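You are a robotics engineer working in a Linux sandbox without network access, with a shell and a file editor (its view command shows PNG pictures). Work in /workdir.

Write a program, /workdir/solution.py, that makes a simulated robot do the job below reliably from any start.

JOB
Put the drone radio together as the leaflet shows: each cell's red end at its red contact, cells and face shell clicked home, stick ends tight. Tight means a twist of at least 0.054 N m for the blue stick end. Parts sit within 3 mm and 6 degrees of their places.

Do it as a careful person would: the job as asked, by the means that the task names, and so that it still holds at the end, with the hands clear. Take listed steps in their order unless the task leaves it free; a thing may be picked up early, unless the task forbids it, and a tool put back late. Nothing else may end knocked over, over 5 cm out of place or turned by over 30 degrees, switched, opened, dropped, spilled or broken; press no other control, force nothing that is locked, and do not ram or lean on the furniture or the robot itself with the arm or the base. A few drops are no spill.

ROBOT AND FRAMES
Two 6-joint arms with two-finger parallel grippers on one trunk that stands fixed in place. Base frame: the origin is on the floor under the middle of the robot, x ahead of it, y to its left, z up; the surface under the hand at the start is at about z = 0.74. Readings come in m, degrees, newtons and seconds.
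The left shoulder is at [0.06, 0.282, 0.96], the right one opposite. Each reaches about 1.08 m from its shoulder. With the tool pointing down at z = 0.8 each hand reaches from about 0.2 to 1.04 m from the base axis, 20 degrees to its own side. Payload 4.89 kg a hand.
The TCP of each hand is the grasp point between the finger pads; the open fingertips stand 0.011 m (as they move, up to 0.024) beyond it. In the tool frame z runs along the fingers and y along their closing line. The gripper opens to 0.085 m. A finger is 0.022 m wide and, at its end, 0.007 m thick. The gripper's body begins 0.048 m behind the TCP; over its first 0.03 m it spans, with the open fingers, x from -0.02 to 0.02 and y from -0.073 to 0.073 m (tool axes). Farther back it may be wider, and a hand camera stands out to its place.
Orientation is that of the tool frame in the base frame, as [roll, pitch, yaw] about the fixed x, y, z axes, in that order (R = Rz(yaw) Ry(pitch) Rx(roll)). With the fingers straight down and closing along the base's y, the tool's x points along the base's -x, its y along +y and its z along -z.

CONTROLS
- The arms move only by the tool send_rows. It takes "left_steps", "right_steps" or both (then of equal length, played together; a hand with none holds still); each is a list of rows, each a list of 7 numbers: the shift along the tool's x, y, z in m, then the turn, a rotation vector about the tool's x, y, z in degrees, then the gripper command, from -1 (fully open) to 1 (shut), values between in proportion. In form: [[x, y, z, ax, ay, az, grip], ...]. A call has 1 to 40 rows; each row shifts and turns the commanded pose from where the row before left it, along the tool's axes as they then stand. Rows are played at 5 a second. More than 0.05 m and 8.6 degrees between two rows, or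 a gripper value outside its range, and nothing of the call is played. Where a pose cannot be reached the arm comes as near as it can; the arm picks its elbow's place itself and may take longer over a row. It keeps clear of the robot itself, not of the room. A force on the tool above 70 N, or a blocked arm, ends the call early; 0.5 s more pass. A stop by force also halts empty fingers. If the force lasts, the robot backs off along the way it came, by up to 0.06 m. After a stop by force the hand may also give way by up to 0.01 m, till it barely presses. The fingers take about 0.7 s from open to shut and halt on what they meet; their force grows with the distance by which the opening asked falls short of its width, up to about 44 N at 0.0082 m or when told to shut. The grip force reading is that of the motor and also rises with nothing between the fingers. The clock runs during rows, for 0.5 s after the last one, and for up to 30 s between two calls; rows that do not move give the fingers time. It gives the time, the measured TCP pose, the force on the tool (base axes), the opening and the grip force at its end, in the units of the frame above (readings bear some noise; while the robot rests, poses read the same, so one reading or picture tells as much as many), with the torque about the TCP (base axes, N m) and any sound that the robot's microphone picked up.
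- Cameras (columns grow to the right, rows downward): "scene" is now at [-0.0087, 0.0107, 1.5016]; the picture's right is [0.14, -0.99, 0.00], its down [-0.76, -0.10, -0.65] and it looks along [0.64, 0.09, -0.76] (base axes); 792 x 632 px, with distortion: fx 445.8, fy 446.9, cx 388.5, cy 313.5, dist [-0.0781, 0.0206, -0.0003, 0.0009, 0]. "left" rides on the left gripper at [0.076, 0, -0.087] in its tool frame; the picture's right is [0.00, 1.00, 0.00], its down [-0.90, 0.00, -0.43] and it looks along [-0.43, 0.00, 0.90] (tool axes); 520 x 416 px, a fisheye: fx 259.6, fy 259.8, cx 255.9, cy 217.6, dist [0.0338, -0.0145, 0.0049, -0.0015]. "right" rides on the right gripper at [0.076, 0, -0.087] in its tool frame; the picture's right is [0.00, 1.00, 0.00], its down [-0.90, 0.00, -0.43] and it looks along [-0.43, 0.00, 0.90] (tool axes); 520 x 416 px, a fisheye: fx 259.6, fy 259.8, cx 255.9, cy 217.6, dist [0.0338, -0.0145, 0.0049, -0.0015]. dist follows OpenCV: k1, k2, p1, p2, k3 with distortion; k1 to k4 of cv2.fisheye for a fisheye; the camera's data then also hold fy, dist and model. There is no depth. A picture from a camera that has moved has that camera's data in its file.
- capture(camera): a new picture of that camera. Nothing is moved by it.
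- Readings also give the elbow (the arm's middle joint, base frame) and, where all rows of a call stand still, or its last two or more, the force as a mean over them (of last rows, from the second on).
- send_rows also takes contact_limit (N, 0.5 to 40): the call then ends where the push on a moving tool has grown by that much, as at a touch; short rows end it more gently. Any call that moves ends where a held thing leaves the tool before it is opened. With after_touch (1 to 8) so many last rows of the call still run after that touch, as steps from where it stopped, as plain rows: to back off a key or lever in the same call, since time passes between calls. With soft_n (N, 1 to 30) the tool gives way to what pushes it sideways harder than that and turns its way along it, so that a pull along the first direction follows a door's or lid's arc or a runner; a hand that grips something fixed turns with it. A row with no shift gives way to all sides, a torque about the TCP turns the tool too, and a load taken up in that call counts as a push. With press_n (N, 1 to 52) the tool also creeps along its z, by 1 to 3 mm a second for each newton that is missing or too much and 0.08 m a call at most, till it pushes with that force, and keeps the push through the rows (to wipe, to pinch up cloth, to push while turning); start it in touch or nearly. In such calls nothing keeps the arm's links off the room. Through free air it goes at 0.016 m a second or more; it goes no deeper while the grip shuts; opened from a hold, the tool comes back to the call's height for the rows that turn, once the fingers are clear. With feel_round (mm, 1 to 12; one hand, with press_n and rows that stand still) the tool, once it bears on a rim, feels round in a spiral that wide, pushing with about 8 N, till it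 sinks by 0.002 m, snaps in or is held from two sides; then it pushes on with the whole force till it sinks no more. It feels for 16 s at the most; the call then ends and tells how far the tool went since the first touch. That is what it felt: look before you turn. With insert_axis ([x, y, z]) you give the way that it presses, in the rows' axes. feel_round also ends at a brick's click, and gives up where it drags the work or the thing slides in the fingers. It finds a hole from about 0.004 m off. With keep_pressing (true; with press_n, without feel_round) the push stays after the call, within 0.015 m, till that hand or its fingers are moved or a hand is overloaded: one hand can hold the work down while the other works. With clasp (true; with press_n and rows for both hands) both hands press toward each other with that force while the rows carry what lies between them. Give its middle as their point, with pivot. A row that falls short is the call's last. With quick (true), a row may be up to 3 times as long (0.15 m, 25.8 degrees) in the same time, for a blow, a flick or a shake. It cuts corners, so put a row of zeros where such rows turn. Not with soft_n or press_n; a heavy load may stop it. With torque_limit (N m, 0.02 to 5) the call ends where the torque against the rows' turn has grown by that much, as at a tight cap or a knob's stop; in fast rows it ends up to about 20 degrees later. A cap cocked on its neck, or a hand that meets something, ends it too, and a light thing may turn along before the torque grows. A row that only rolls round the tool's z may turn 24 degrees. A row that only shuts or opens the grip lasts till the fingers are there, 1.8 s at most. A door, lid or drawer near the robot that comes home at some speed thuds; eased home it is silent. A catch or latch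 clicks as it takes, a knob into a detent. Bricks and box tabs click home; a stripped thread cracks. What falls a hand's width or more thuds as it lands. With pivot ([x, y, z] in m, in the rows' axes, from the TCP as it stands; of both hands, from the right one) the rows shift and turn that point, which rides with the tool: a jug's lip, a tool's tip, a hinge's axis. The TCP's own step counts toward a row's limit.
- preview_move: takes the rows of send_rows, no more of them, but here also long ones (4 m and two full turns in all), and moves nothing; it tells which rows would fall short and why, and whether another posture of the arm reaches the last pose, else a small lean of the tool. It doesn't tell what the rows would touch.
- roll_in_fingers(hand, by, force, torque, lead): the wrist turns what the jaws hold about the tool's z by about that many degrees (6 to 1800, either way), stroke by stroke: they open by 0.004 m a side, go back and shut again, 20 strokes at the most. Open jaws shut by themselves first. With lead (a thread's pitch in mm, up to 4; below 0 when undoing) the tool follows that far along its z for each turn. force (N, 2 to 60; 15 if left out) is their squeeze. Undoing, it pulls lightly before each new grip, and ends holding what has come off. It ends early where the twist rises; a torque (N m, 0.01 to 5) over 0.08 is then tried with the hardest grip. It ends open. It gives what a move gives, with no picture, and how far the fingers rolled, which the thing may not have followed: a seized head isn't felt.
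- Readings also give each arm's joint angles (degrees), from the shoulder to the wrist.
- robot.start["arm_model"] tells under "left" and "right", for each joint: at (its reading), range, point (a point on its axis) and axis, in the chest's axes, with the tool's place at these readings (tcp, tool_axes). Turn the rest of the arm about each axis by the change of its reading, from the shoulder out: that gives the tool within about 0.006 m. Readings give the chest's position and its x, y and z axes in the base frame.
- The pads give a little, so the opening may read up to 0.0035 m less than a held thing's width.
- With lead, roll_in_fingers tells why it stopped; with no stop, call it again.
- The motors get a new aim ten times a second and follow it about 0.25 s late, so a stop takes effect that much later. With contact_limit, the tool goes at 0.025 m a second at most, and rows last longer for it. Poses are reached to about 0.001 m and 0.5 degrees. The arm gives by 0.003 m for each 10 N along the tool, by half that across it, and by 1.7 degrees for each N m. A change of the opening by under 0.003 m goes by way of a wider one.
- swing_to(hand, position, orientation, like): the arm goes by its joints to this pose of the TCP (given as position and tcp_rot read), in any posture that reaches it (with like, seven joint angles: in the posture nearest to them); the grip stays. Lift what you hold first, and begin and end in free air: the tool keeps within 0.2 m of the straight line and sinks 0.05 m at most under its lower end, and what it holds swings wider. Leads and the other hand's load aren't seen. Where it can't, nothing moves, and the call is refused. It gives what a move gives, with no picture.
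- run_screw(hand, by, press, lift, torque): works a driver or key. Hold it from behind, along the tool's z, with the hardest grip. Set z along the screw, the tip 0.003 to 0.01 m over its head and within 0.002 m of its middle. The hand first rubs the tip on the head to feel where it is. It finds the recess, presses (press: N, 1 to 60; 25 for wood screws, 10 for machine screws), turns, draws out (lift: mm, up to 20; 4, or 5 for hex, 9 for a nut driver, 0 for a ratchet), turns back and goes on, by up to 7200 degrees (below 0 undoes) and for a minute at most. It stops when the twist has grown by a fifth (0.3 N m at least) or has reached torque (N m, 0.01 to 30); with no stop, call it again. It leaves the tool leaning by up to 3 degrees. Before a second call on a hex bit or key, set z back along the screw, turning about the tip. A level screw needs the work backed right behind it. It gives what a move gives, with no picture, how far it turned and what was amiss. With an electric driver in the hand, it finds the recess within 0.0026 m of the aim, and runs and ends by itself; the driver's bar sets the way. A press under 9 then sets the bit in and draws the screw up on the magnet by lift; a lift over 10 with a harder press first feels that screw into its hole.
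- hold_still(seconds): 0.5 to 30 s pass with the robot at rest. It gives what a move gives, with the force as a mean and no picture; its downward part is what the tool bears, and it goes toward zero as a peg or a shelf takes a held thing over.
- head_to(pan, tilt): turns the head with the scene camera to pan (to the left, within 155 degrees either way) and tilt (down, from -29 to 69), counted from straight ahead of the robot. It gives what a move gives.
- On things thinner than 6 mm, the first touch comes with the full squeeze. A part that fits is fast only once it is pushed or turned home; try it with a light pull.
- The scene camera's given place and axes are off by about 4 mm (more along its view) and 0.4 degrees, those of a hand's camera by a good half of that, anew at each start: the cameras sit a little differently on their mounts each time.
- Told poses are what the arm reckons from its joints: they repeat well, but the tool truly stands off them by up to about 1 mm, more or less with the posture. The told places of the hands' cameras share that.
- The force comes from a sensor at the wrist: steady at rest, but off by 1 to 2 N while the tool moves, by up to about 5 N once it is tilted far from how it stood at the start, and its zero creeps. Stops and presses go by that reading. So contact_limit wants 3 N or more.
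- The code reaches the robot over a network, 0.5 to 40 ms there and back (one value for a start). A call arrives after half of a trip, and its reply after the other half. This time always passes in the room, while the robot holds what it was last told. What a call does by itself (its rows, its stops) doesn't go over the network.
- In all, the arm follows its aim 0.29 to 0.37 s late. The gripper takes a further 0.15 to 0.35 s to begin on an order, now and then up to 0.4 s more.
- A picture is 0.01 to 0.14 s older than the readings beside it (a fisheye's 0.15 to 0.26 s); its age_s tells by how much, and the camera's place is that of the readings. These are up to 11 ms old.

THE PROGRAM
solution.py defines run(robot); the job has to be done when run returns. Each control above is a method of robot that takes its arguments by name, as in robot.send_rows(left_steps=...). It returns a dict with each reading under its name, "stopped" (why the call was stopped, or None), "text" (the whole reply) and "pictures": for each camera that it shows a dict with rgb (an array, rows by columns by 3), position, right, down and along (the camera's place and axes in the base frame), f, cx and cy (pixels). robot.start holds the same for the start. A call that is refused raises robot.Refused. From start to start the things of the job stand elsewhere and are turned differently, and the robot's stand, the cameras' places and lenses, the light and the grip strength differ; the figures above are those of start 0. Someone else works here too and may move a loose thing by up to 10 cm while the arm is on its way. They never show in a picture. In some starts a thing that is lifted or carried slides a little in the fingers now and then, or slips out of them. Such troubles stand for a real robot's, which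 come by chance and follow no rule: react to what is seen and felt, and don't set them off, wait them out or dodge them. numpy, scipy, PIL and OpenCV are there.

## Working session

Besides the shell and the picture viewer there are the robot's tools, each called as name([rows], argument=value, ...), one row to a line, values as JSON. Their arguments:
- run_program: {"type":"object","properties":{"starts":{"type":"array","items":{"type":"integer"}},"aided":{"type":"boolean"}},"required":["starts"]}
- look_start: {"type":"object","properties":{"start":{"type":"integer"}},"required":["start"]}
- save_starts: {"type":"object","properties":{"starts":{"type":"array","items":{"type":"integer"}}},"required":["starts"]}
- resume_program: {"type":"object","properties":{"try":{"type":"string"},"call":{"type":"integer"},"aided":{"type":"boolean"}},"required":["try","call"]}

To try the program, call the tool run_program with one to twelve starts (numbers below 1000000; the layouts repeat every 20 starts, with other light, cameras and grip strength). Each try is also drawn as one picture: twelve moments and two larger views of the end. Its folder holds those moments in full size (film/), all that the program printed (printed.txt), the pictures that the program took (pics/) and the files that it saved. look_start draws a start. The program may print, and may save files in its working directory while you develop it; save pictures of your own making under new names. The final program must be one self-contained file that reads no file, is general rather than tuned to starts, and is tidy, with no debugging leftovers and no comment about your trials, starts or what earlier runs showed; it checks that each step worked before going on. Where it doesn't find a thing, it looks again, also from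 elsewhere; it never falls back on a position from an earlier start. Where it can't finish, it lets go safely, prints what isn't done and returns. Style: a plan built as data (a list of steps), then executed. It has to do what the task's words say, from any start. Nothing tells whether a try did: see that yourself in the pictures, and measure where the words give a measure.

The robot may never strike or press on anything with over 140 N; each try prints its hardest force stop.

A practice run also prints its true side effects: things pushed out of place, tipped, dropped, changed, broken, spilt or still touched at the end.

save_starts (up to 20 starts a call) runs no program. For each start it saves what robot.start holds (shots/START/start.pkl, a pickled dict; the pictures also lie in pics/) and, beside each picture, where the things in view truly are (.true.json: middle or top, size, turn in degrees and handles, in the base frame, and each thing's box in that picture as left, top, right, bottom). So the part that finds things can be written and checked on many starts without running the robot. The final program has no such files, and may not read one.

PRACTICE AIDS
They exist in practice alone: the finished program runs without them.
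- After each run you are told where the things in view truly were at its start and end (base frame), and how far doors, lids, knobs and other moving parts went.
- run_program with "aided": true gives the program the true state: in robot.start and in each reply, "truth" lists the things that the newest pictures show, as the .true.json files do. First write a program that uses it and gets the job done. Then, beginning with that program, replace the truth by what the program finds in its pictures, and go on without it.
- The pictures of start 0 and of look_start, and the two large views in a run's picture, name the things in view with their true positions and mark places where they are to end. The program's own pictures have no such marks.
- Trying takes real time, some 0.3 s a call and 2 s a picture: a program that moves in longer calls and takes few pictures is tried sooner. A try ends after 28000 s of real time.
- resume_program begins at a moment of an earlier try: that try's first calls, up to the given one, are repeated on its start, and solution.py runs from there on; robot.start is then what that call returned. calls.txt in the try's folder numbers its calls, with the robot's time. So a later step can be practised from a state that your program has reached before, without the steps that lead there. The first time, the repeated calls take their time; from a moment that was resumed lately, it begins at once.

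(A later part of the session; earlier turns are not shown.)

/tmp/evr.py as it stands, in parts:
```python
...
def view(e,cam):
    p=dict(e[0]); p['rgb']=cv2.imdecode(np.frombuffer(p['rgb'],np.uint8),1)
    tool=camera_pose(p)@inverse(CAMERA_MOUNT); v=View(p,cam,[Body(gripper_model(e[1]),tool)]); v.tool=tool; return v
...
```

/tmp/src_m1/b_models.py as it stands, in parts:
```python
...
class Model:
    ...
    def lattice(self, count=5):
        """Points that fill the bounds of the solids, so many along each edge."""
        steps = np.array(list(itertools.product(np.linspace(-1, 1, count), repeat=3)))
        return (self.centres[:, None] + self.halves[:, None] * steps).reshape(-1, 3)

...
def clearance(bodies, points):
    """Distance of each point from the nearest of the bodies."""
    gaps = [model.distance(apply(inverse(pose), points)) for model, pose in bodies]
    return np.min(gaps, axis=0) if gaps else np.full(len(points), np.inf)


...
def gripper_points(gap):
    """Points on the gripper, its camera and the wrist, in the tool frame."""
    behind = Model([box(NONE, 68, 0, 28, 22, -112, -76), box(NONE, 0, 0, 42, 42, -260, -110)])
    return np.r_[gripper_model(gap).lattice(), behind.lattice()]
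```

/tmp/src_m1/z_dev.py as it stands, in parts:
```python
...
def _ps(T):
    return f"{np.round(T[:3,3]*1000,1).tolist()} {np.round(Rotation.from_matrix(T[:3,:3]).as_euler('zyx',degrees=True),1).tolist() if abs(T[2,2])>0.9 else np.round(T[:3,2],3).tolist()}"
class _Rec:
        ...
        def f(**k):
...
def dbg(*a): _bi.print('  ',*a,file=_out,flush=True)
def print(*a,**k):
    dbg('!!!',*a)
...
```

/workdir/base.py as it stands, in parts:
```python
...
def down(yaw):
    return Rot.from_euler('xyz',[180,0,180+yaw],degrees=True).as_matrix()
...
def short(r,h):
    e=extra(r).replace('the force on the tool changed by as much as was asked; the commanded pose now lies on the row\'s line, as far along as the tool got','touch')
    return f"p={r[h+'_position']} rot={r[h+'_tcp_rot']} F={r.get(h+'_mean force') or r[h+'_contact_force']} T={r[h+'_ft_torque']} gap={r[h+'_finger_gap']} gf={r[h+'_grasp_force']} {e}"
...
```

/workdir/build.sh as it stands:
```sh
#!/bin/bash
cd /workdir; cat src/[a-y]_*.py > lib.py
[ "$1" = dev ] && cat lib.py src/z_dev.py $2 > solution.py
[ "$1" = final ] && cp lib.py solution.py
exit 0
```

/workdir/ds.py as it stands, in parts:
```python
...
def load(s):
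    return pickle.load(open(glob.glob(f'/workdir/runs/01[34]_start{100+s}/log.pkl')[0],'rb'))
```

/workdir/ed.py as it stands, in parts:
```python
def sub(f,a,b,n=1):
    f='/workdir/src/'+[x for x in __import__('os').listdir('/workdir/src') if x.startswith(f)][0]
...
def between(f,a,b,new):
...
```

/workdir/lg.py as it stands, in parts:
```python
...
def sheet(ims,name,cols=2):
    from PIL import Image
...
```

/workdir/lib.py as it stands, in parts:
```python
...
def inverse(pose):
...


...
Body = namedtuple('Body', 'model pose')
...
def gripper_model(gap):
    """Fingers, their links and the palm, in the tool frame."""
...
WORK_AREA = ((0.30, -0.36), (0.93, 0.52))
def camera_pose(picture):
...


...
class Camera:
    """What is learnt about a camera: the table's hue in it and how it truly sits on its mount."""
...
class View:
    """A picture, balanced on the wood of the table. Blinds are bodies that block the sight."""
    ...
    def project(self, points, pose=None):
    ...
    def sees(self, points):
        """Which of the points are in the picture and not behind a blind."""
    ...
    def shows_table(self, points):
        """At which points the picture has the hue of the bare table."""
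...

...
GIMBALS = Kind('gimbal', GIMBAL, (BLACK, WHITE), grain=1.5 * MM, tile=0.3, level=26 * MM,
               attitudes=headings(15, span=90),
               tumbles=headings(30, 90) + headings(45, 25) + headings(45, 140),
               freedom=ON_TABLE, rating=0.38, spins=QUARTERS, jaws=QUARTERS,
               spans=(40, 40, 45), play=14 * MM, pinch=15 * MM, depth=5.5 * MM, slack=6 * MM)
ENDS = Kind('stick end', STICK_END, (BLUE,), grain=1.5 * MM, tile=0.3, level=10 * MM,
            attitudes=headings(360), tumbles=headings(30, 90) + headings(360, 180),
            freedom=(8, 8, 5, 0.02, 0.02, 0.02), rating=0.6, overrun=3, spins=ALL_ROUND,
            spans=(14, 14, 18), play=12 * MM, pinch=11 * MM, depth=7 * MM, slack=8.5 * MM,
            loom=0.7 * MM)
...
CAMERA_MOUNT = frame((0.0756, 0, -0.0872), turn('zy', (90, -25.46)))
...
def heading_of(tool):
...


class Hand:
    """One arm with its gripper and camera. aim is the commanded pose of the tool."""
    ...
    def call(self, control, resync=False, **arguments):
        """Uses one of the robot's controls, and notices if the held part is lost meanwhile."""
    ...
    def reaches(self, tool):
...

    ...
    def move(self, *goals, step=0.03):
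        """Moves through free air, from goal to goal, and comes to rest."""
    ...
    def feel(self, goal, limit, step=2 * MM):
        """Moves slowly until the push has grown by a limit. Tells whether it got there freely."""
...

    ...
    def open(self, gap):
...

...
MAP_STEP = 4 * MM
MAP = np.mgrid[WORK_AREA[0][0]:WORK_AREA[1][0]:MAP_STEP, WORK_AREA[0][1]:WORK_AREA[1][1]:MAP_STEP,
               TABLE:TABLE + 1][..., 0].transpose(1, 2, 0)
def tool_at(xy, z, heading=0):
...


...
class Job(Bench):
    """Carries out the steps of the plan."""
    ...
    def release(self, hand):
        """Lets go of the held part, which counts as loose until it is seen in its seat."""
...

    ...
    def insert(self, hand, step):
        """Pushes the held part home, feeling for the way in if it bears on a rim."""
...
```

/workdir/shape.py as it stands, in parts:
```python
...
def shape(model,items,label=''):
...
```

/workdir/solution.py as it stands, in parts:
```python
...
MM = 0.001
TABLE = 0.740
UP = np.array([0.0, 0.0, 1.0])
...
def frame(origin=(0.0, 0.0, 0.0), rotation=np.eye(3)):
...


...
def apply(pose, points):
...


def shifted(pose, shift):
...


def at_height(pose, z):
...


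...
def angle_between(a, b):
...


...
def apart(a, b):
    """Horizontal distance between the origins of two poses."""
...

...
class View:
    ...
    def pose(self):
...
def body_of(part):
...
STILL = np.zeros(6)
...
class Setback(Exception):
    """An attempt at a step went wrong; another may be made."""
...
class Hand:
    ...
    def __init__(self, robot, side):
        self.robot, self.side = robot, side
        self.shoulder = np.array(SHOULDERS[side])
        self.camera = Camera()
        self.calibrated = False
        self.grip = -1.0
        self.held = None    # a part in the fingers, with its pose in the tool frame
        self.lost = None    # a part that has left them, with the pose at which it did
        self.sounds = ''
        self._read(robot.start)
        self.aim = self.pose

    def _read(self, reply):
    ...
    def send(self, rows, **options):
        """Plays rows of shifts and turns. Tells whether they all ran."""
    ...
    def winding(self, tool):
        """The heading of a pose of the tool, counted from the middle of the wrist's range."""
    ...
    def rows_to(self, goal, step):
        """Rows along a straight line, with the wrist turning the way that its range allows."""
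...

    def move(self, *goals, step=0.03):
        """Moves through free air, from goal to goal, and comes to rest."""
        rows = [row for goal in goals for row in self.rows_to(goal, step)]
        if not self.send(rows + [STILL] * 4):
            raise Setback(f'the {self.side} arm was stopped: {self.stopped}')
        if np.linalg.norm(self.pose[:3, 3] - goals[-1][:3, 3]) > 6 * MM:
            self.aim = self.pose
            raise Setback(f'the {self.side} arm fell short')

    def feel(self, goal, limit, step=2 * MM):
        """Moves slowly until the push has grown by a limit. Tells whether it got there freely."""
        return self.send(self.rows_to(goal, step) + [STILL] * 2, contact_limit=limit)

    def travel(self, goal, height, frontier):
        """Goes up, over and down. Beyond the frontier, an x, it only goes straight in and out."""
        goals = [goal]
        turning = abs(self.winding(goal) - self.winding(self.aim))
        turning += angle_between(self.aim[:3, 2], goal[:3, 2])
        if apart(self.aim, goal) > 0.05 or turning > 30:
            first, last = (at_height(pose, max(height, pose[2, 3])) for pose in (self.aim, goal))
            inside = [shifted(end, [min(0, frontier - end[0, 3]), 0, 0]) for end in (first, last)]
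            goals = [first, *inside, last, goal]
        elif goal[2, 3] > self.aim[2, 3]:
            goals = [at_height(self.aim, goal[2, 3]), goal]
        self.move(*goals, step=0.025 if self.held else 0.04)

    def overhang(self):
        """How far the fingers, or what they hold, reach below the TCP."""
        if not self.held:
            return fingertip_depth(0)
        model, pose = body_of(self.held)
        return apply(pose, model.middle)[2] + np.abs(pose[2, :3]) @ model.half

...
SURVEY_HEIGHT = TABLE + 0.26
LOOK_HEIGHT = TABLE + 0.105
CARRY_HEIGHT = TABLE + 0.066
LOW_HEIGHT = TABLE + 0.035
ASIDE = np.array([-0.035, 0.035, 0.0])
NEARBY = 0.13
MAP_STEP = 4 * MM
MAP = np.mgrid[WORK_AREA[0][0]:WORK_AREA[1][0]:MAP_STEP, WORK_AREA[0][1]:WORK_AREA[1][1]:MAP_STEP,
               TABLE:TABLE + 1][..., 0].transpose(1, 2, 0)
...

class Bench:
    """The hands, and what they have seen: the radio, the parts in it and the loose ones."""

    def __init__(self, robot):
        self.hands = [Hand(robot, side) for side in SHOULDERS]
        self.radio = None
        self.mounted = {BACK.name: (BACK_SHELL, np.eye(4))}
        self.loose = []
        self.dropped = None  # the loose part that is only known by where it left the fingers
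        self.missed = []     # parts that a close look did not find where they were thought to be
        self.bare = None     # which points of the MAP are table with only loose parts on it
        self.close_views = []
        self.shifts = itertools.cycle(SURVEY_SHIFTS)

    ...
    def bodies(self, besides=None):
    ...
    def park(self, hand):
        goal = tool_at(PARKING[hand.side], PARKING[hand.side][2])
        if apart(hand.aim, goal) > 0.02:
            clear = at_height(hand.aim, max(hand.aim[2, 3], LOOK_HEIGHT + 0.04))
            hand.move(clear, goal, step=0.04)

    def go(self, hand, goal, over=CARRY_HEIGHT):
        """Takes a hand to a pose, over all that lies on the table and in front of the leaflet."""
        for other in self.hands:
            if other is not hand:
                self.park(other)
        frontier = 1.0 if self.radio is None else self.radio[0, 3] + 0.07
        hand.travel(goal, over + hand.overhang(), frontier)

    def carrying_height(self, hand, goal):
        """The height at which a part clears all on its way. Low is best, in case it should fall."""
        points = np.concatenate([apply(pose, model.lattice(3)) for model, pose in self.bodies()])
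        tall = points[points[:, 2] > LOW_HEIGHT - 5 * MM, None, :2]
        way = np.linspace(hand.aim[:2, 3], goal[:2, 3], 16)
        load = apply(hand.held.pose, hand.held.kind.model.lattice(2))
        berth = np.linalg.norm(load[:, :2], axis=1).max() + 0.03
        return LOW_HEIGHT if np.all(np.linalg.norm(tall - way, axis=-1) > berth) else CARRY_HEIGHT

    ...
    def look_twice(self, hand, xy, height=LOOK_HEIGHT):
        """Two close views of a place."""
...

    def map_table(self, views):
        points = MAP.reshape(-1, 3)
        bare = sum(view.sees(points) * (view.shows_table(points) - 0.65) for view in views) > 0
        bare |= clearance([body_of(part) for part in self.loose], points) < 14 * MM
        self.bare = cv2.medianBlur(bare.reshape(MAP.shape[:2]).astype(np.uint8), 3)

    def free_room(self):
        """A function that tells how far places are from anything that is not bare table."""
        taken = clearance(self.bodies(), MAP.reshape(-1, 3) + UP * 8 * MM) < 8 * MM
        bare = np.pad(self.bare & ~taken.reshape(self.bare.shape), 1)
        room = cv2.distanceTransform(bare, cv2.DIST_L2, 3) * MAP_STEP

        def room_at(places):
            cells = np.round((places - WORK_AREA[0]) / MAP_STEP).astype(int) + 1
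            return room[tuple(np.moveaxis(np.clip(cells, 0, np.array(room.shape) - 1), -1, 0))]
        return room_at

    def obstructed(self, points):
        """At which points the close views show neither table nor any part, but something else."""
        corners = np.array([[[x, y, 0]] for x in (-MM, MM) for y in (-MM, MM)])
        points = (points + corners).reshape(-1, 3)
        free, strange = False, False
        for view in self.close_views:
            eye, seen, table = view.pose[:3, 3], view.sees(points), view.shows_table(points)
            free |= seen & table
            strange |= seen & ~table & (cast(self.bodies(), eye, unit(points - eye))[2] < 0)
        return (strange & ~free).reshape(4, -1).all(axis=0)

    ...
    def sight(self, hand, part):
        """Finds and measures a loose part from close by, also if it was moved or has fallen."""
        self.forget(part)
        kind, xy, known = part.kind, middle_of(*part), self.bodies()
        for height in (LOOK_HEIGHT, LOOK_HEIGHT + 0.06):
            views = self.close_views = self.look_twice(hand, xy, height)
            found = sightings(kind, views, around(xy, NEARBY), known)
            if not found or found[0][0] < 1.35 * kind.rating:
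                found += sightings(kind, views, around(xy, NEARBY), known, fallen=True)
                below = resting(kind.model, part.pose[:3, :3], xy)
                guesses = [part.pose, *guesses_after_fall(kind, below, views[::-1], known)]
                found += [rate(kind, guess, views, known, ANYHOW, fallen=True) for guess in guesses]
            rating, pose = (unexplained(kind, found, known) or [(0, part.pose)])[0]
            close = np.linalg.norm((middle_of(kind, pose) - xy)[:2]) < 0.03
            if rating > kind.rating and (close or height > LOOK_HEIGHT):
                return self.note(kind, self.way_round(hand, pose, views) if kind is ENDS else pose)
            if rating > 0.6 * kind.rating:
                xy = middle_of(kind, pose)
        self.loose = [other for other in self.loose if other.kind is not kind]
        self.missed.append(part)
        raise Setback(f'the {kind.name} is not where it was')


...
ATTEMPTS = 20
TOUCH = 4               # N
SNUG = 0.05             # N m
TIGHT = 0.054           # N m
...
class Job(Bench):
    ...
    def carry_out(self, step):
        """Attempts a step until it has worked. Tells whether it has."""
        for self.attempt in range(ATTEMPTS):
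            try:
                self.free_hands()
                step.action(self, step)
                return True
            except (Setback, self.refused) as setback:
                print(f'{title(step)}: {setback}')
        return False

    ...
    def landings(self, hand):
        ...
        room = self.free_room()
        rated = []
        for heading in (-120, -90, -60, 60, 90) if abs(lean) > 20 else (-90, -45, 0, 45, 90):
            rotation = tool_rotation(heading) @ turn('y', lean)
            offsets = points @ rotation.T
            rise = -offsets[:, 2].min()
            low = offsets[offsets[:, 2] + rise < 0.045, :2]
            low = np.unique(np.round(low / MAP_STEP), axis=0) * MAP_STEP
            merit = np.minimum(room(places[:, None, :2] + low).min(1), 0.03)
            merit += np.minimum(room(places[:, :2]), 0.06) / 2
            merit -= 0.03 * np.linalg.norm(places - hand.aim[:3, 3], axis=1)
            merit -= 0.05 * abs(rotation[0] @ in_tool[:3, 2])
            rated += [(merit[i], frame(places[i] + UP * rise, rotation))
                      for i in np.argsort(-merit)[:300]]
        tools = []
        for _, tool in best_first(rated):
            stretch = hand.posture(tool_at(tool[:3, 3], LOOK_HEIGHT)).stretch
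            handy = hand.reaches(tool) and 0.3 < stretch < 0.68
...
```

View /workdir/v/a.png

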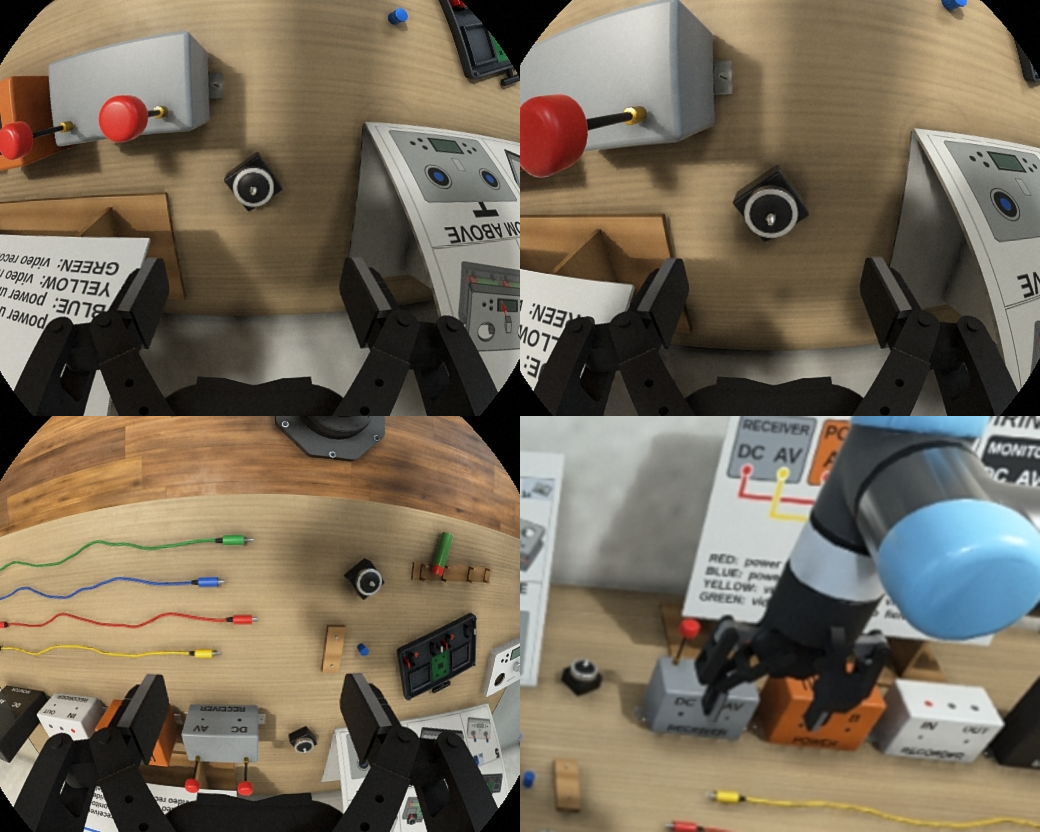

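```bash
cd /workdir; sed -n '/^class Camera/,/^def trace/p' src/c_vision.py | head -150; sed -n '/^def fingertip_depth/,$p' src/b_models.py; ls x_* 2>/dev/null; sed -n '178,200p' runs/047_start703/calls.txt | tr '\n' ';'
```

```text
class Camera:
    """What is learnt about a camera: the table's hue in it and how it truly sits on its mount."""
    hue: np.ndarray = None
    correction: np.ndarray = field(default_factory=lambda: np.zeros(6))


class View:
    """A picture, balanced on the wood of the table. Blinds are bodies that block the sight."""

    def __init__(self, picture, camera, blinds=()):
        self.camera, self.blinds = camera, list(blinds)
        self.told = camera_pose(picture)
        self.fisheye = picture['model'] == 'fisheye'
        self.focal = np.array([picture['f'], picture['fy']])
        self.centre = np.array([picture['cx'], picture['cy']])
        self.dist = picture['dist']
        self.image = self._balanced(picture['rgb'].astype(np.float32))

    @property
    def pose(self):
        return nudged(self.told, self.camera.correction, self.told[:3, :3])

    def _balanced(self, rgb):
        smooth = cv2.blur(rgb, (3, 3)) + 1
        if self.camera.hue is None:
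            (x0, y0), (x1, y1) = WORK_AREA
            grid = np.mgrid[x0:x1:0.01, y0:y1 - 0.2:0.01, TABLE:TABLE + 1].reshape(3, -1).T
            hues = -np.diff(np.log(self.sample(smooth, self.project(grid)) + 1e-3), axis=-1)
            hues = hues[(hues[:, 1] > 0.16) & (hues[:, 0] > 0) & (hues[:, 0] < 0.32)]
            near = np.linalg.norm(hues[:, None] - hues[::10], axis=-1) < 0.04
            self.camera.hue = np.median(hues[near[:, near.sum(0).argmax()]], axis=0)
        hues = -np.diff(np.log(smooth), axis=-1)
        wood = (np.linalg.norm(hues - self.camera.hue, axis=-1) < 0.07) & (smooth[..., 1] > 50)
        level = np.median(smooth[wood, 1]) if wood.mean() > 0.02 else WOOD[1]
        tint = np.exp([self.camera.hue[0], 0, -self.camera.hue[1]])
        return (rgb * WOOD / (level * tint)).astype(np.float32)

    def project(self, points, pose=None):
        local = apply(inverse(self.pose if pose is None else pose), points)
        k = self.dist
        if self.fisheye:
            radius = np.hypot(local[..., 0], local[..., 1]) + 1e-12
            theta = np.arctan2(radius, local[..., 2])
            scale = theta * np.polyval([k[3], k[2], k[1], k[0], 1], theta ** 2) / radius
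            return local[..., :2] * scale[..., None] * self.focal + self.centre
        x, y = np.moveaxis(local[..., :2] / np.maximum(local[..., 2:], 1e-3), -1, 0)
        square = x * x + y * y
        scale = np.polyval([k[4], k[1], k[0], 1], square)
        bent = [x * scale + 2 * k[2] * x * y + k[3] * (square + 2 * x * x),
                y * scale + 2 * k[3] * x * y + k[2] * (square + 2 * y * y)]
        return np.stack(bent, -1) * self.focal + self.centre

    @staticmethod
    def sample(image, pixels):
        """The image at an array of pixel positions."""
        flat = pixels.reshape(-1, 2).astype(np.float32)
        padded = np.resize(flat, (len(flat) // 256 + 1, 256, 2))
        values = cv2.remap(image, padded, None, cv2.INTER_LINEAR).reshape(-1, 3)
        return values[:len(flat)].reshape(pixels.shape[:-1] + (3,))

    def sees(self, points):
        """Which of the points are in the picture and not behind a blind."""
        pose, pixels = self.pose, self.project(points)
        rays = unit(points - pose[:3, 3])
        inside = np.all((pixels > 3) & (pixels < np.array(self.image.shape[1::-1]) - 4), axis=-1)
        inside &= rays @ pose[:3, 2] > np.cos(np.radians(59))
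        depth = cast(self.blinds, pose[:3, 3], rays[inside])[0]
        inside[inside] = depth > np.linalg.norm(points[inside] - pose[:3, 3], axis=-1)
        return inside

    def shows_table(self, points):
        """At which points the picture has the hue of the bare table."""
        colours = self.sample(cv2.blur(self.image, (3, 3)), self.project(points)) + 1
        off_hue = np.linalg.norm(np.diff(np.log(colours / WOOD), axis=-1), axis=-1)
        return (off_hue < 0.08) & (colours[..., 1] > 60)

    def shades(self, points):
        """For each shade, how surely the picture shows it at each point."""
        red, green, blue = np.moveaxis(self.sample(self.image, self.project(points)) + 5, -1, 0)
        light = (red + green + blue) / 3
        warmth, greenness = (red - blue) / light, (green - np.maximum(red, blue)) / green
        plain = ramp(np.abs(warmth), 0.3, 0.15) * ramp(greenness, 0.2, 0.1)
        return {RED: ramp((red - np.maximum(green, blue)) / red, 0.3, 0.5) * ramp(red, 50, 80),
                GREEN: ramp(greenness, 0.08, 0.22),
                BLUE: ramp((blue - red) / blue, 0.25, 0.5) * ramp(green / red, 0.9, 1.2),
                BLACK: ramp(light, 95, 70) * np.maximum(plain, ramp(light, 55, 40)),
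                GLOSS: ramp(light, 180, 150) * plain * 0.85,
                WHITE: ramp(light, 90, 125) * plain}


# ---------------------------------------------------------------------------------------------
# Finding parts
# ---------------------------------------------------------------------------------------------

def grid_about(centre, counts, step, z):
    """A level grid of points that reaches so many steps from a centre along x and along y."""
    x, y = np.meshgrid(*[c + np.arange(-n, n + 1) * step for c, n in zip(centre, counts)],
                       indexing='ij')
    return np.stack([x, y, np.full_like(x, z)], -1)


def centred(model, rotation, middle):
    """The pose of a model whose middle is at a point."""
    return frame(middle - rotation @ model.middle, rotation)


def resting(model, rotation, xy, floor=TABLE):
    """The pose of a model whose middle is over xy and whose lowest point is on the floor."""
    return at_height(centred(model, rotation, [*xy[:2], 0]), floor - model.lowest(rotation))


def shades_of(bodies, eye, grid):
    """The shades in which the bodies cover a grid of points, seen from the eye."""
    return SHADE_OF[cast(bodies, eye, unit(grid.reshape(-1, 3) - eye))[1]].reshape(grid.shape[:2])


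def likeness(kind, pose, eye, grid, maps):
    """For each shift of a pose, how much more of each shade is where it belongs than elsewhere."""
    shade = shades_of([Body(kind.model, pose)], eye, grid)
    region = cv2.dilate((shade != NONE).astype(np.uint8), np.ones((7, 7), np.uint8)) > 0
    scores = []
    for wanted, seen in maps.items():
        inside, outside = shade == wanted, region & (shade != wanted) & (shade != STEEL)
        weight = inside / max(inside.sum(), 4) - outside / outside.sum()
        scores.append(cv2.matchTemplate(seen, weight.astype(np.float32), cv2.TM_CCORR))
    return np.mean(scores, axis=0)


def spot(kind, view, area, known=(), fallen=False, floor=TABLE):
    """Rough poses, as (score, pose), at which a picture shows a kind of part within an area.

    The area is searched tile by tile, since a part looks different from each direction.
    """
    eye, step, z = view.pose[:3, 3], kind.grain, floor + kind.level
    low, size = np.array(area[0]), np.subtract(area[1], area[0])
    tiles = np.ceil(size / (kind.tile * (eye[2] - z))).astype(int)
    search = np.ceil(size / tiles / 2 / step).astype(int)
    margin = np.full(2, int((kind.model.radius + 8 * MM) / step))
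    attitudes, spots = kind.attitudes + (kind.tumbles if fallen else []), []
    for tile in np.ndindex(*tiles):
        centre = low + (np.array(tile) + 0.5) * size / tiles
        grid = grid_about(centre, margin + search, step, z)
        maps = view.shades(grid)
        if min(maps[shade].sum() for shade in kind.shades) < 4:
            continue
        seen = view.sees(grid.reshape(-1, 3)).reshape(grid.shape[:2])
        explained = shades_of(known, eye, grid)
        maps = {s: (maps[s] * (seen & (explained != s))).astype(np.float32) for s in kind.shades}
        if min(shade_map.sum() for shade_map in maps.values()) < 4:
            continue
def fingertip_depth(gap):
    """How far the fingertips stand beyond the TCP at an opening."""
    return np.interp(gap / MM, (0, 21, 32, 42, 64, 85), (24, 24.2, 23.2, 22, 17.7, 10.7)) * MM


def gripper_model(gap):
    """Fingers, their links and the palm, in the tool frame."""
    inner, tip = gap / 2 / MM, fingertip_depth(gap) / MM
    solids = [box(NONE, 0, 0, 38, 40, -110, -62, False)]
    for side in (1, -1):
        solids += [box(NONE, 0, side * (inner + 3.8), 11.3, 4, tip - 40, tip, False),
                   box(NONE, 0, side * (inner + 11), 7, 4, tip - 40, tip - 11, False),
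                   box(NONE, 0, side * (inner + 11), 14, 9, tip - 60, tip - 36, False),
                   box(NONE, 0, side * (inner + 28), 14, 10, tip - 70, tip - 42, False),
                   box(NONE, 0, side * (inner / 4 + 40), 20, 24, -85, tip - 60, False)]
    return Model(solids)


@functools.lru_cache(maxsize=None)
def gripper_points(gap):
    """Points on the gripper, its camera and the wrist, in the tool frame."""
    behind = Model([box(NONE, 68, 0, 28, 22, -112, -76), box(NONE, 0, 0, 42, 42, -260, -110)])
    return np.r_[gripper_model(gap).lattice(), behind.lattice()]


x_inject.py
x_pocket.py
x_radio.py
178 368.9 s capture;179 371.2 s send_rows;180 371.2 s capture;181 406.0 s send_rows;182 410.9 s send_rows;183 410.9 s capture;184 413.0 s send_rows;185 417.8 s send_rows;186 423.1 s send_rows;187 423.1 s capture;188 425.1 s send_rows;189 425.2 s capture;190 430.5 s send_rows;191 430.6 s capture;192 433.2 s send_rows;193 433.3 s capture;194 436.4 s send_rows;195 436.4 s capture;196 439.1 s send_rows;197 439.1 s capture;198 442.2 s send_rows;199 442.2 s capture;200 444.9 s send_rows;
```

```bash
cd /workdir; cat > x_probe.py <<'E'

def experiment(robot):
    hand=Hand(robot,'right'); xy=(0.906,-0.26)
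    for gap in (0.085,0.054):
        hand.open(gap)
        for h in (0,35,-55,-90,-145):
            hand.move(tool_at(xy,0.95,heading_of(hand.aim)),tool_at(xy,0.95,h))
            F0=np.array(hand.call('hold_still',seconds=0.5)['right_contact_force']); T0=hand.torque
            ok=hand.feel(tool_at(xy,0.80,h),8,step=0.005)
            r=hand.call('hold_still',seconds=0.5); F=np.array(r['right_contact_force'])-F0; T=hand.torque-T0
            dbg('gap',gap,'h',h,ok,_ps(hand.pose),'F',F.round(1),'T',T.round(2),'point',np.round((np.cross(F,T)/(F@F+1e-9))*1000))
    hand.move(tool_at(xy,0.95,heading_of(hand.aim)))
E
./build.sh dev x_probe.py; python - <<'E'
import json,numpy as np
from lib import *
from scipy.optimize import least_squares
from PIL import Image
def V(n):
    j=json.load(open('runs/047_start703/pics/%s.json'%n)); j['rgb']=np.array(Image.open('runs/047_start703/pics/%s.png'%n).convert('RGB')); return View(j,Camera())
a,b,c=V('178_right'),V('268_right'),V('000_right')
def tri(obs):
    r=least_squares(lambda p:np.concatenate([v.project(p)-np.array(px) for v,px in obs]),[0.85,-0.33,0.8]); return r.x.round(3),np.abs(r.fun).max().round(1)
print('knob',tri([(a,(123,118)),(c,(245,789-416))]))
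print('antenna foot',tri([(a,(162,111)),(b,(637-520,115))]))
print('box corner far',tri([(a,(194,130)),(b,(679-520,142))]))
print('box corner near',tri([(a,(186,32)),(b,(672-520,1))]))
print('chart corner',tri([(a,(150,238)),(b,(633-520,283))]))
print('leaflet corner',tri([(a,(366,123)),(b,(916-520,129))]))
E
```

```text
knob (array([ 0.835, -0.32 ,  0.877]), np.float64(0.2))
antenna foot (array([ 0.835, -0.32 ,  0.821]), np.float64(0.5))
box corner far (array([ 0.848, -0.297,  0.83 ]), np.float64(0.2))
box corner near (array([ 0.782, -0.304,  0.814]), np.float64(0.8))
chart corner (array([ 0.927, -0.342,  0.826]), np.float64(0.5))
leaflet corner (array([ 0.846, -0.152,  0.751]), np.float64(0.7))
```

resume_program(try="047_start703", call=180)

```text
start 703: the program ran to its end; ended at 512 s after 43 calls; force stops 2, the hardest at 71 N; side effects: none; picture: runs/048_start703/film.png
truly, at the start (base frame, m): radio back shell middle [0.701, 0.036, 0.751], turned -65.0 degrees; stick gimbal middle [0.557, -0.154, 0.762], turned -48.0 degrees; stick gimbal middle [0.863, -0.214, 0.762], turned 35.0 degrees; lithium cell middle [0.53, 0.243, 0.749], turned 16.0 degrees; lithium cell middle [0.509, -0.026, 0.751], turned -14.0 degrees; radio face shell middle [0.716, 0.283, 0.757], turned -73.0 degrees; blue stick end middle [0.669, -0.137, 0.749], turned 3.0 degrees; blue stick end middle [0.735, -0.121, 0.749], turned -105.0 degrees; green plug middle [0.51, -0.33, 0.746], turned -180.0 degrees; blue plug middle [0.565, -0.367, 0.746], turned -180.0 degrees; red plug middle [0.62, -0.322, 0.746], turned -180.0 degrees; yellow plug middle [0.675, -0.38, 0.746], turned -180.0 degrees; peg block middle [0.67, -0.185, 0.747], turned -90.0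 degrees; cell rest middle [0.536, 0.019, 0.749], turned -86.0 degrees; purple spacer middle [0.588, 0.461, 0.763], turned -90.0 degrees; purple spacer middle [0.638, 0.461, 0.763], turned -90.0 degrees
truly, at the end (base frame, m): radio back shell middle [0.701, 0.036, 0.751], turned -65.0 degrees; stick gimbal middle [0.691, 0.084, 0.766], turned -65.0 degrees; stick gimbal middle [0.906, -0.26, 0.762], turned 35.0 degrees; lithium cell middle [0.647, 0.055, 0.757], turned -65.0 degrees; lithium cell middle [0.681, -0.018, 0.757], turned -65.0 degrees; radio face shell middle [0.716, 0.283, 0.757], turned -73.0 degrees; blue stick end middle [0.669, -0.137, 0.749], turned 3.0 degrees; blue stick end middle [0.735, -0.121, 0.749], turned -105.0 degrees; peg block middle [0.67, -0.185, 0.747], turned -90.0 degrees; cell rest middle [0.537, 0.019, 0.749], turned -86.0 degrees; wiring chart middle [0.99, -0.55, 0.923], turned -90.0 degrees; yellow plug middle [0.675, -0.38, 0.746], turned -180.0 degrees; red plug middle [0.62, -0.322, 0.746], turned -180.0 degrees; green plug middle [0.51, -0.33, 0.746], turned -180.0 degrees; radio leaflet middle [0.937, 0.061, 0.873], turned -88.0 degrees; blue plug middle [0.565, -0.367, 0.746], turned -180.0 degrees
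```

```bash
cd /workdir; cut -c1-260 runs/048_start703/out.txt | grep -v hold_still | head -50
```

```text
#1 t372 open<experiment<run [1] r p[351.2,-520.0,1082.0] r[-179.9,-0.3,-179.9] F[0.03,0.48,-0.25] Tz-0.01 g85.3/0 stops so far: 2,the hardest at 71 N
#2 t378 move<experiment<run [26] r p[906.0,-260.4,951.1] r[179.8,0.0,-179.9] F[-0.02,0.39,-0.1] Tz0.01 g85.3/0 stops so far: 2,the hardest at 71 N
#4 t386 feel<experiment<run [33,8] r p[906.4,-259.9,801.2] r[179.8,0.0,-179.9] F[0.14,0.54,0.32] Tz0.01 g85.3/0 stops so far: 2,the hardest at 71 N
   gap 0.085 h 0 True [906.3, -259.8, 801.3] [179.9, -0.0, -179.8] F [ 0.1 -0.3  0.5] T [0.04 0.02 0.02] point [-46.  51.  40.]
#6 t391 move<experiment<run [14] r p[906.2,-261.0,950.8] r[179.8,0.2,-144.9] F[0.09,0.59,0.16] Tz0.01 g85.3/0 stops so far: 2,the hardest at 71 N
#8 t399 feel<experiment<run [33,8] r p[906.5,-260.3,800.8] r[179.8,0.2,-144.9] F[0.13,0.64,0.09] Tz0.01 g85.3/0 stops so far: 2,the hardest at 71 N
   gap 0.085 h 35 True [906.5, -260.3, 800.9] [144.9, 0.0, -179.7] F [0.1 0.2 0.1] T [-0.01  0.02  0.01] point [ -0. -33.  67.]
#10 t405 move<experiment<run [21] r p[906.2,-260.2,950.7] r[179.8,0.0,125.1] F[0.17,0.55,-0.14] Tz0.02 g85.3/0 stops so far: 2,the hardest at 71 N
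#12 t413 feel<experiment<run [33,8] r p[906.6,-259.8,800.8] r[179.8,0.0,125.1] F[0.16,0.52,0.16] Tz0.02 g85.3/0 stops so far: 2,the hardest at 71 N
   gap 0.085 h -55 True [906.6, -259.9, 800.9] [-125.1, 0.2, -179.9] F [0.1 0.4 0.5] T [-0.04  0.02  0.01] point [-14. -50.  43.]
#14 t418 move<experiment<run [14] r p[906.4,-260.7,950.9] r[179.9,-0.1,90.1] F[-0.14,0.65,-0.32] Tz0.02 g85.3/0 stops so far: 2,the hardest at 71 N
#16 t426 feel<experiment<run [33,8] r p[906.5,-259.9,801.0] r[179.9,-0.1,90.1] F[-0.32,0.59,0.22] Tz0.01 g85.3/0 stops so far: 2,the hardest at 71 N
   gap 0.085 h -90 True [906.5, -259.9, 801.0] [-90.1, 0.1, -179.9] F [-0.2  0.   1. ] T [ 0.02 -0.02  0.01] point [19. 21.  4.]
#18 t431 move<experiment<run [16] r p[906.4,-260.3,951.0] r[-179.9,-0.1,35.0] F[-0.04,0.59,-0.06] Tz0.01 g85.3/0 stops so far: 2,the hardest at 71 N
#20 t439 feel<experiment<run [33,8] r p[906.7,-260.1,800.7] r[-179.9,-0.1,35.0] F[0.29,0.47,0.05] Tz0.0 g85.3/0 stops so far: 2,the hardest at 71 N
   gap 0.085 h -145 True [906.7, -260.1, 800.9] [-35.0, 0.0, -179.9] F [ 0.2 -0.3  0.4] T [0.03 0.03 0.  ] point [-41.  41.  52.]
#22 t441 open<experiment<run [1] r p[906.7,-260.1,800.9] r[-179.9,-0.1,35.0] F[0.07,0.45,0.07] Tz0.0 g54.5/0 stops so far: 2,the hardest at 71 N
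#23 t448 move<experiment<run [28] r p[906.4,-260.2,950.6] r[-180.0,0.0,179.8] F[0.09,0.62,0.08] Tz0.02 g54.5/0 stops so far: 2,the hardest at 71 N
#25 t456 feel<experiment<run [33,8] r p[906.7,-260.0,801.2] r[-180.0,0.0,179.8] F[0.1,0.39,0.08] Tz0.02 g54.5/0 stops so far: 2,the hardest at 71 N
   gap 0.054 h 0 True [906.6, -260.0, 801.2] [-179.8, 0.0, 180.0] F [ 0.  -0.4  0. ] T [0.04 0.   0.  ] point [ -0.   0. 100.]
#27 t460 move<experiment<run [14] r p[906.2,-260.1,950.8] r[180.0,0.0,-145.3] F[-0.22,0.2,-0.18] Tz0.01 g54.5/0 stops so far: 2,the hardest at 71 N
#29 t469 feel<experiment<run [33,8] r p[906.3,-260.0,800.7] r[180.0,0.0,-145.3] F[0.11,0.43,0.0] Tz0.03 g54.5/0 stops so far: 2,the hardest at 71 N
   gap 0.054 h 35 True [906.3, -260.0, 800.9] [145.3, 0.0, -180.0] F [ 0.3 -0.1  0.6] T [0.03 0.04 0.02] point [-57.  26.  33.]
#31 t474 move<experiment<run [21] r p[906.3,-260.3,950.9] r[180.0,0.1,125.1] F[-0.02,0.44,-0.4] Tz0.02 g54.5/0 stops so far: 2,the hardest at 71 N
#33 t483 feel<experiment<run [33,8] r p[906.8,-260.1,801.1] r[180.0,0.1,125.1] F[-0.19,0.27,0.17] Tz0.02 g54.5/0 stops so far: 2,the hardest at 71 N
   gap 0.054 h -55 True [906.8, -260.1, 801.2] [-125.1, 0.1, 179.9] F [-0.3 -0.1  0.7] T [ 0.03 -0.05  0.01] point [58. 41. 31.]
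#35 t487 move<experiment<run [14] r p[906.2,-260.4,951.0] r[179.9,-0.2,90.0] F[0.02,0.17,0.02] Tz0.01 g54.5/0 stops so far: 2,the hardest at 71 N
#37 t496 feel<experiment<run [33,8] r p[906.5,-260.3,801.4] r[179.9,-0.3,90.0] F[0.07,0.5,-0.07] Tz0.02 g54.5/0 stops so far: 2,the hardest at 71 N
   gap 0.054 h -90 True [906.5, -260.3, 801.4] [-90.0, 0.1, -179.7] F [0.  0.3 0.3] T [-0.03 -0.01  0.02] point [ 50. -50.  50.]
#39 t500 move<experiment<run [16] r p[906.2,-260.2,951.0] r[-179.8,-0.2,35.0] F[-0.2,0.24,-0.23] Tz0.01 g54.5/0 stops so far: 2,the hardest at 71 N
#41 t509 feel<experiment<run [33,8] r p[906.5,-260.0,800.8] r[-179.8,-0.2,35.0] F[0.16,0.48,-0.11] Tz0.04 g54.5/0 stops so far: 2,the hardest at 71 N
   gap 0.054 h -145 True [906.5, -260.0, 800.8] [-35.0, 0.0, -179.7] F [ 0.2  0.4 -0.3] T [-0.06  0.04  0.02] point [ 69.  48. 110.]
#43 t512 move<experiment<run [9] r p[906.2,-260.7,950.5] r[-179.8,-0.2,35.0] F[-0.19,0.28,0.02] Tz0.01 g54.5/0 stops so far: 2,the hardest at 71 N
   real time 51 cpu 1
```

```bash
cd /workdir; ./build.sh final; grep -n "WORK_AREA =" lib.py; cat > /tmp/maps.py <<'E'
import sys,json,glob,os,re,pickle; sys.path.insert(0,'/workdir')
from lg import *
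from PIL import Image
def V(f,cam):
    j=json.load(open(f[:-4]+'.json')); j['rgb']=np.array(Image.open(f).convert('RGB'))
    return View(j,cam,[Body(gripper_model(0.085),camera_pose(j)@inverse(CAMERA_MOUNT))])
out={}
for d in sorted(glob.glob('/workdir/runs/047_*'))+sorted(glob.glob('/workdir/runs/03[67]_start51*')):
    fs=[f for f in sorted(glob.glob(d+'/pics/*_left.png')) if '000_' not in f][:8]; cam=Camera()
    views=[V(f,cam) for f in fs]; s=int(d[-3:])
    T=json.load(open(glob.glob('/workdir/shots/%d/**/*scene.true.json'%(s%20),recursive=True)[0])); T=T if isinstance(T,list) else T['things']
    points=MAP.reshape(-1,3)
    bare=sum(view.sees(points)*(view.shows_table(points)-0.65) for view in views)>0
    out[s]=(bare.reshape(MAP.shape[:2]),T)
pickle.dump(out,open('/tmp/maps.pkl','wb'))
E
python /tmp/maps.py; cat > /tmp/maps2.py <<'E'
import sys,pickle; sys.path.insert(0,'/workdir')
from lg import *
out=pickle.load(open('/tmp/maps.pkl','rb')); ims=[]
for s,(bare,T) in out.items():
    b=cv2.medianBlur(bare.astype(np.uint8),3)
    bulky=cv2.morphologyEx(1-b,cv2.MORPH_OPEN,np.ones((13,13),np.uint8))
    im=np.zeros(b.shape+(3,),np.uint8); im[b>0]=(200,180,140); im[bulky>0]=(200,0,0)
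    for t in T:
        if any(w in t['name'] for w in('shell','lithium','gimbal','stick end')):
            c=np.round((np.array(t['centre'][:2])-WORK_AREA[0])/MAP_STEP).astype(int); cv2.circle(im,(int(c[1]),int(c[0])),3,(0,255,0) if 'back' in t['name'] else (0,80,255),-1)
    im=im[::-1,::-1].copy(); cv2.putText(im,str(s),(2,12),0,0.4,(255,255,255),1); ims.append(np.pad(im,((2,2),(2,2),(0,0))))
sheet(ims,'a',4)
E
python /tmp/maps2.py
```

```text
316:WORK_AREA = ((0.30, -0.36), (0.93, 0.52))
```

View /workdir/v/a.png

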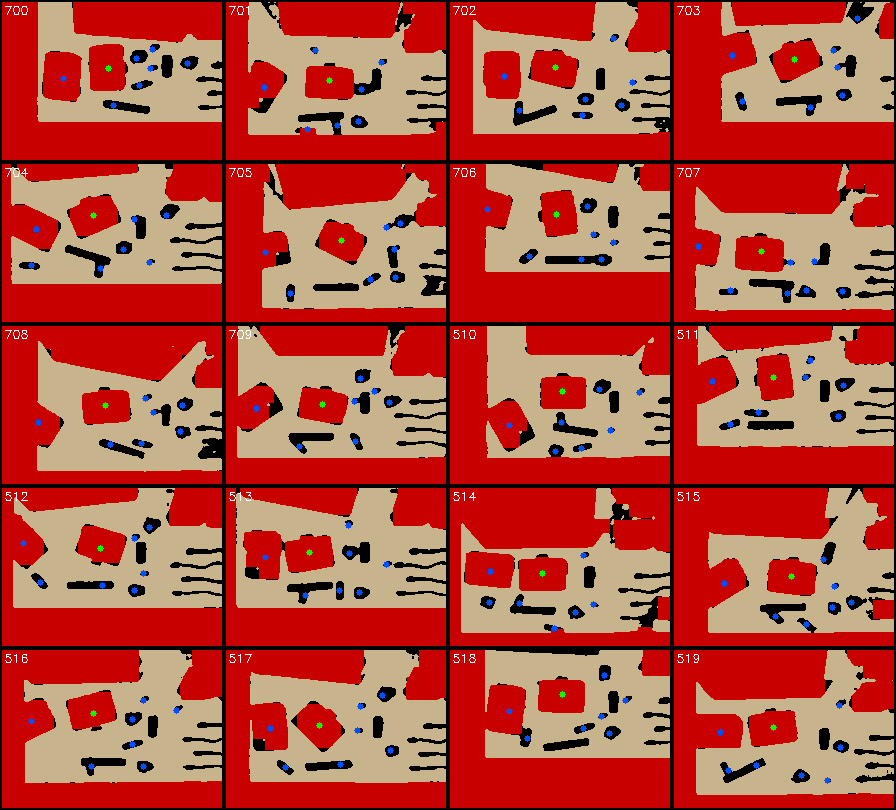

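```bash
cd /workdir; cp -r src /tmp/src_m2; cat > /tmp/e2.py <<'E'
import sys; sys.path.insert(0,'/workdir')
from ed import *
sub('e_',"""        self.sounds = ''
        self._read(robot.start)""","""        self.wary = False   # whether the arm has run into something
        self.sounds = ''
        self._read(robot.start)""")
between('e_',"    def move(self, *goals, step=0.03):","    def feel(",'''    def move(self, *goals, step=0.03):
        """Moves through free air, from goal to goal, and comes to rest."""
        rows = [row for goal in goals for row in self.rows_to(goal, step)]
        ran = self.send(rows + [STILL] * 4)
        if not ran or np.linalg.norm(self.pose[:3, 3] - goals[-1][:3, 3]) > 6 * MM:
            self.aim, self.wary = self.pose, True
            raise Setback(f'the {self.side} arm fell short. {self.stopped}')

''')
between('e_',"    def travel(self, goal, height, frontier):","    def overhang(",'''    def way_to(self, goal, height, frontier):
        """Up, over and down. Beyond the frontier, an x, the way only leads straight in and out."""
        turning = abs(self.winding(goal) - self.winding(self.aim))
        turning += angle_between(self.aim[:3, 2], goal[:3, 2])
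        if apart(self.aim, goal) < 0.06 and turning < 30:
            return [at_height(self.aim, max(goal[2, 3], self.aim[2, 3])), goal]
        first, last = (at_height(pose, max(height, pose[2, 3])) for pose in (self.aim, goal))
        inside = [shifted(end, [min(0, frontier - end[0, 3]), 0, 0]) for end in (first, last)]
        return [first, *inside, last, goal]

    def points(self):
        """Points on the hand and on what it holds, in the tool frame."""
        load = [apply(self.held.pose, self.held.kind.model.lattice())] if self.held else []
        return np.concatenate([gripper_points(round(self.gap, 3)), *load])

''')
sub('f_',"""LOOK_HEIGHT = TABLE + 0.105
""","""HIGH_LOOK = TABLE + 0.17
TALL_HEIGHT = TABLE + 0.155     # above the boxes at the back of the table and their aerials
LOOK_HEIGHT = TABLE + 0.105
""")
sub('f_',"NEARBY = 0.13\n","NEARBY = 0.13\nTOUCH = 4   # N\n")
sub('g_',"TOUCH = 4               # N\n","")
sub('f_','''class Bench:
''','''def on_map(layer, places):
    """What a layer of the MAP holds at some places."""
    cells = np.round((places[..., :2] - WORK_AREA[0]) / MAP_STEP).astype(int)
    return layer[tuple(np.moveaxis(np.clip(cells, 0, np.array(layer.shape) - 1), -1, 0))]


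class Bench:
''')
sub('f_',"""        self.close_views = []
""","""        self.tall = np.zeros(MAP.shape[:2], bool)   # and on which the boxes stand
        self.close_views = []
""")
sub('f_',"max(hand.aim[2, 3], LOOK_HEIGHT + 0.04))","max(hand.aim[2, 3], HIGH_LOOK))")
between('f_',"    def go(self, hand, goal","    def carrying_height",'''    def needs_care(self, hand, way):
        """Whether a hand might touch something tall on its way through some poses."""
        points = np.array([apply(pose, hand.points()) for pose in way])
        swept = np.linspace(points, np.r_[points[1:], points[-1:]], 20)
        return hand.wary or on_map(self.tall, swept[swept[..., 2] < TALL_HEIGHT]).any()

    def go(self, hand, goal, over=CARRY_HEIGHT):
        """Takes a hand to a pose, over all that lies on the table and in front of the leaflet.

        Near tall things it goes over them too, and feels its way down.
        """
        for other in self.hands:
            if other is not hand:
                self.park(other)
        frontier = 1.0 if self.radio is None else self.radio[0, 3] + 0.07
        way = hand.way_to(goal, over + hand.overhang(), frontier)
        careful = self.needs_care(hand, way)
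        if careful:
            height = TALL_HEIGHT + hand.overhang()
            way = hand.way_to(at_height(goal, max(height, goal[2, 3])), height, frontier)
        hand.move(*way, step=0.025 if hand.held else 0.04)
        if careful and not hand.feel(goal, TOUCH, step=5 * MM):
            raise Setback('the hand met something')

''')
between('f_',"    def map_table(self, views):","    def obstructed(",'''    def map_table(self, views):
        """Maps the bare table. What is bulky, beyond the radio and to its right, counts as tall."""
        points = MAP.reshape(-1, 3)
        bare = sum(view.sees(points) * (view.shows_table(points) - 0.65) for view in views) > 0
        bare |= clearance([body_of(part) for part in self.loose], points) < 14 * MM
        self.bare = cv2.medianBlur(bare.reshape(MAP.shape[:2]).astype(np.uint8), 3)
        bulky = cv2.dilate(cv2.erode(1 - self.bare, np.ones((13, 13))), np.ones((17, 17))) > 0
        offset = MAP - self.radio[:3, 3]
        self.tall = bulky & (offset[..., 0] > 0) & (offset[..., 1] < -0.24)

    def free_room(self):
        """How far each point of the MAP is from anything that is not bare table."""
        taken = clearance(self.bodies(), MAP.reshape(-1, 3) + UP * 8 * MM) < 8 * MM
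        bare = np.pad(self.bare & ~taken.reshape(self.bare.shape), 1)
        return cv2.distanceTransform(bare, cv2.DIST_L2, 3)[1:-1, 1:-1] * MAP_STEP

''')
sub('g_',"room(places[:, None, :2] + low)","on_map(room, places[:, None, :2] + low)")
sub('g_',"room(places[:, :2])","on_map(room, places)")
sub('f_',"""        for height in (LOOK_HEIGHT, LOOK_HEIGHT + 0.06):
            views =""","""        for again in (False, True):
            high = again or self.needs_care(hand, [tool_at(xy, LOOK_HEIGHT)])
            views =""")
sub('f_',"self.look_twice(hand, xy, height)\n            found","self.look_twice(hand, xy, HIGH_LOOK if high else LOOK_HEIGHT)\n            found")
sub('f_',"(close or height > LOOK_HEIGHT)","(close or again)")
sub('g_','''        """Attempts a step until it has worked. Tells whether it has."""
''','''        """Attempts a step until it has worked. Tells whether it has."""
        for hand in self.hands:
            hand.wary = False
''')
E
python /tmp/e2.py; ./build.sh final; awk 'length>100' solution.py; grep -n "def lattice" -A8 src/b_models.py; cat x_inject.py | head -60
```

```text
109:    def lattice(self, count=5):
110-        """Points that fill the bounds of the solids, so many along each edge."""
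111-        steps = np.array(list(itertools.product(np.linspace(-1, 1, count), repeat=3)))
112-        return (self.centres[:, None] + self.halves[:, None] * steps).reshape(-1, 3)
113-
114-    def distance(self, points):
115-        """Distance of each point from the model; negative inside."""
116-        offset = np.abs(points[:, None] - self.centres)
117-        excess = offset - self.halves
_bring=Job.bring; _dropped={}; _rng=None
DROP_KINDS=('cell','gimbal','face shell','stick end')
def _bring2(self,hand,step):
    global _rng
    if _rng is None: _rng=np.random.default_rng(int(self.radio[0,3]*1e7))
    if step.name not in _dropped and step.kind.name in DROP_KINDS:
        tool=self.setting_for(hand,step); _dropped[step.name]=1
        h=self.carrying_height(hand,tool)+hand.overhang(); hand.move(at_height(hand.aim,h))
        f=_rng.uniform(0.05,1.0); a=hand.aim
        w0,w1=hand.winding(a),hand.winding(tool)
        hand.move(tool_at(a[:3,3]+f*(tool-a)[:3,3],h,w0+f*(w1-w0)))
        dbg('!!! DROP',step.name,round(f,2),_ps(hand.pose@hand.held.pose))
        g=float(1-2*(hand.gap+0.01)/OPEN)
        hand.robot.send_rows(**{hand.side+'_steps':[[0,0,0,0,0,0,g]]*3})
        hand.send([STILL]*5)
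    _bring(self,hand,step)
Job.bring=_bring2
```

```bash
cd /workdir; cat > x_boxes.py <<'E'

_bring=Job.bring; _put={}; _rng=None
def _bring2(self,hand,step):
    global _rng
    if _rng is None: _rng=np.random.default_rng(int(self.radio[0,3]*1e7))
    plain=min(np.linalg.norm(self.radio[:2,3]-p) for p in ([0.701,0.036],[0.723,0.15]))<0.012
    if not plain and step.kind.name not in _put and step.kind in (GIMBALS,ENDS):
        _put[step.kind.name]=1
        d=cv2.distanceTransform((~self.tall).astype(np.uint8),cv2.DIST_L2,3)*MAP_STEP; room=self.free_room()
        r=0.03 if step.kind is GIMBALS else 0.016
        ok=(d>r)&(d<r+0.025)&(room>r)&(MAP[...,1]>-0.30)&(MAP[...,0]<self.radio[0,3]+0.2)
        P=[p for p in MAP[ok] if hand.reaches(tool_at(p,LOOK_HEIGHT))]
        if P:
            p=P[_rng.integers(len(P))]; c=np.round((p[:2]-WORK_AREA[0])/MAP_STEP).astype(int)
            gx,gy=np.gradient(d); h=0 if abs(gx[tuple(c)])>abs(gy[tuple(c)]) else -80
            tool=tool_at(p,TABLE+hand.overhang(),h)
            dbg('!!! PUT',step.name,_ps(tool))
            self.go(hand,shifted(tool,UP*0.025)); hand.feel(shifted(tool,-UP*0.008),TOUCH)
            self.release(hand); self.loose=[q for q in self.loose if q.kind is not step.kind]
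            raise Setback('injected')
    _bring(self,hand,step)
Job.bring=_bring2
_nc=Bench.needs_care
def wrapped(self,hand,way):
    r=_nc(self,hand,way)
    if r: dbg('care',len(way),hand.wary,_ps(way[0]),_ps(way[-1]))
    return r
Bench.needs_care=wrapped
E
./build.sh dev x_boxes.py
```

```text
(no output)
```

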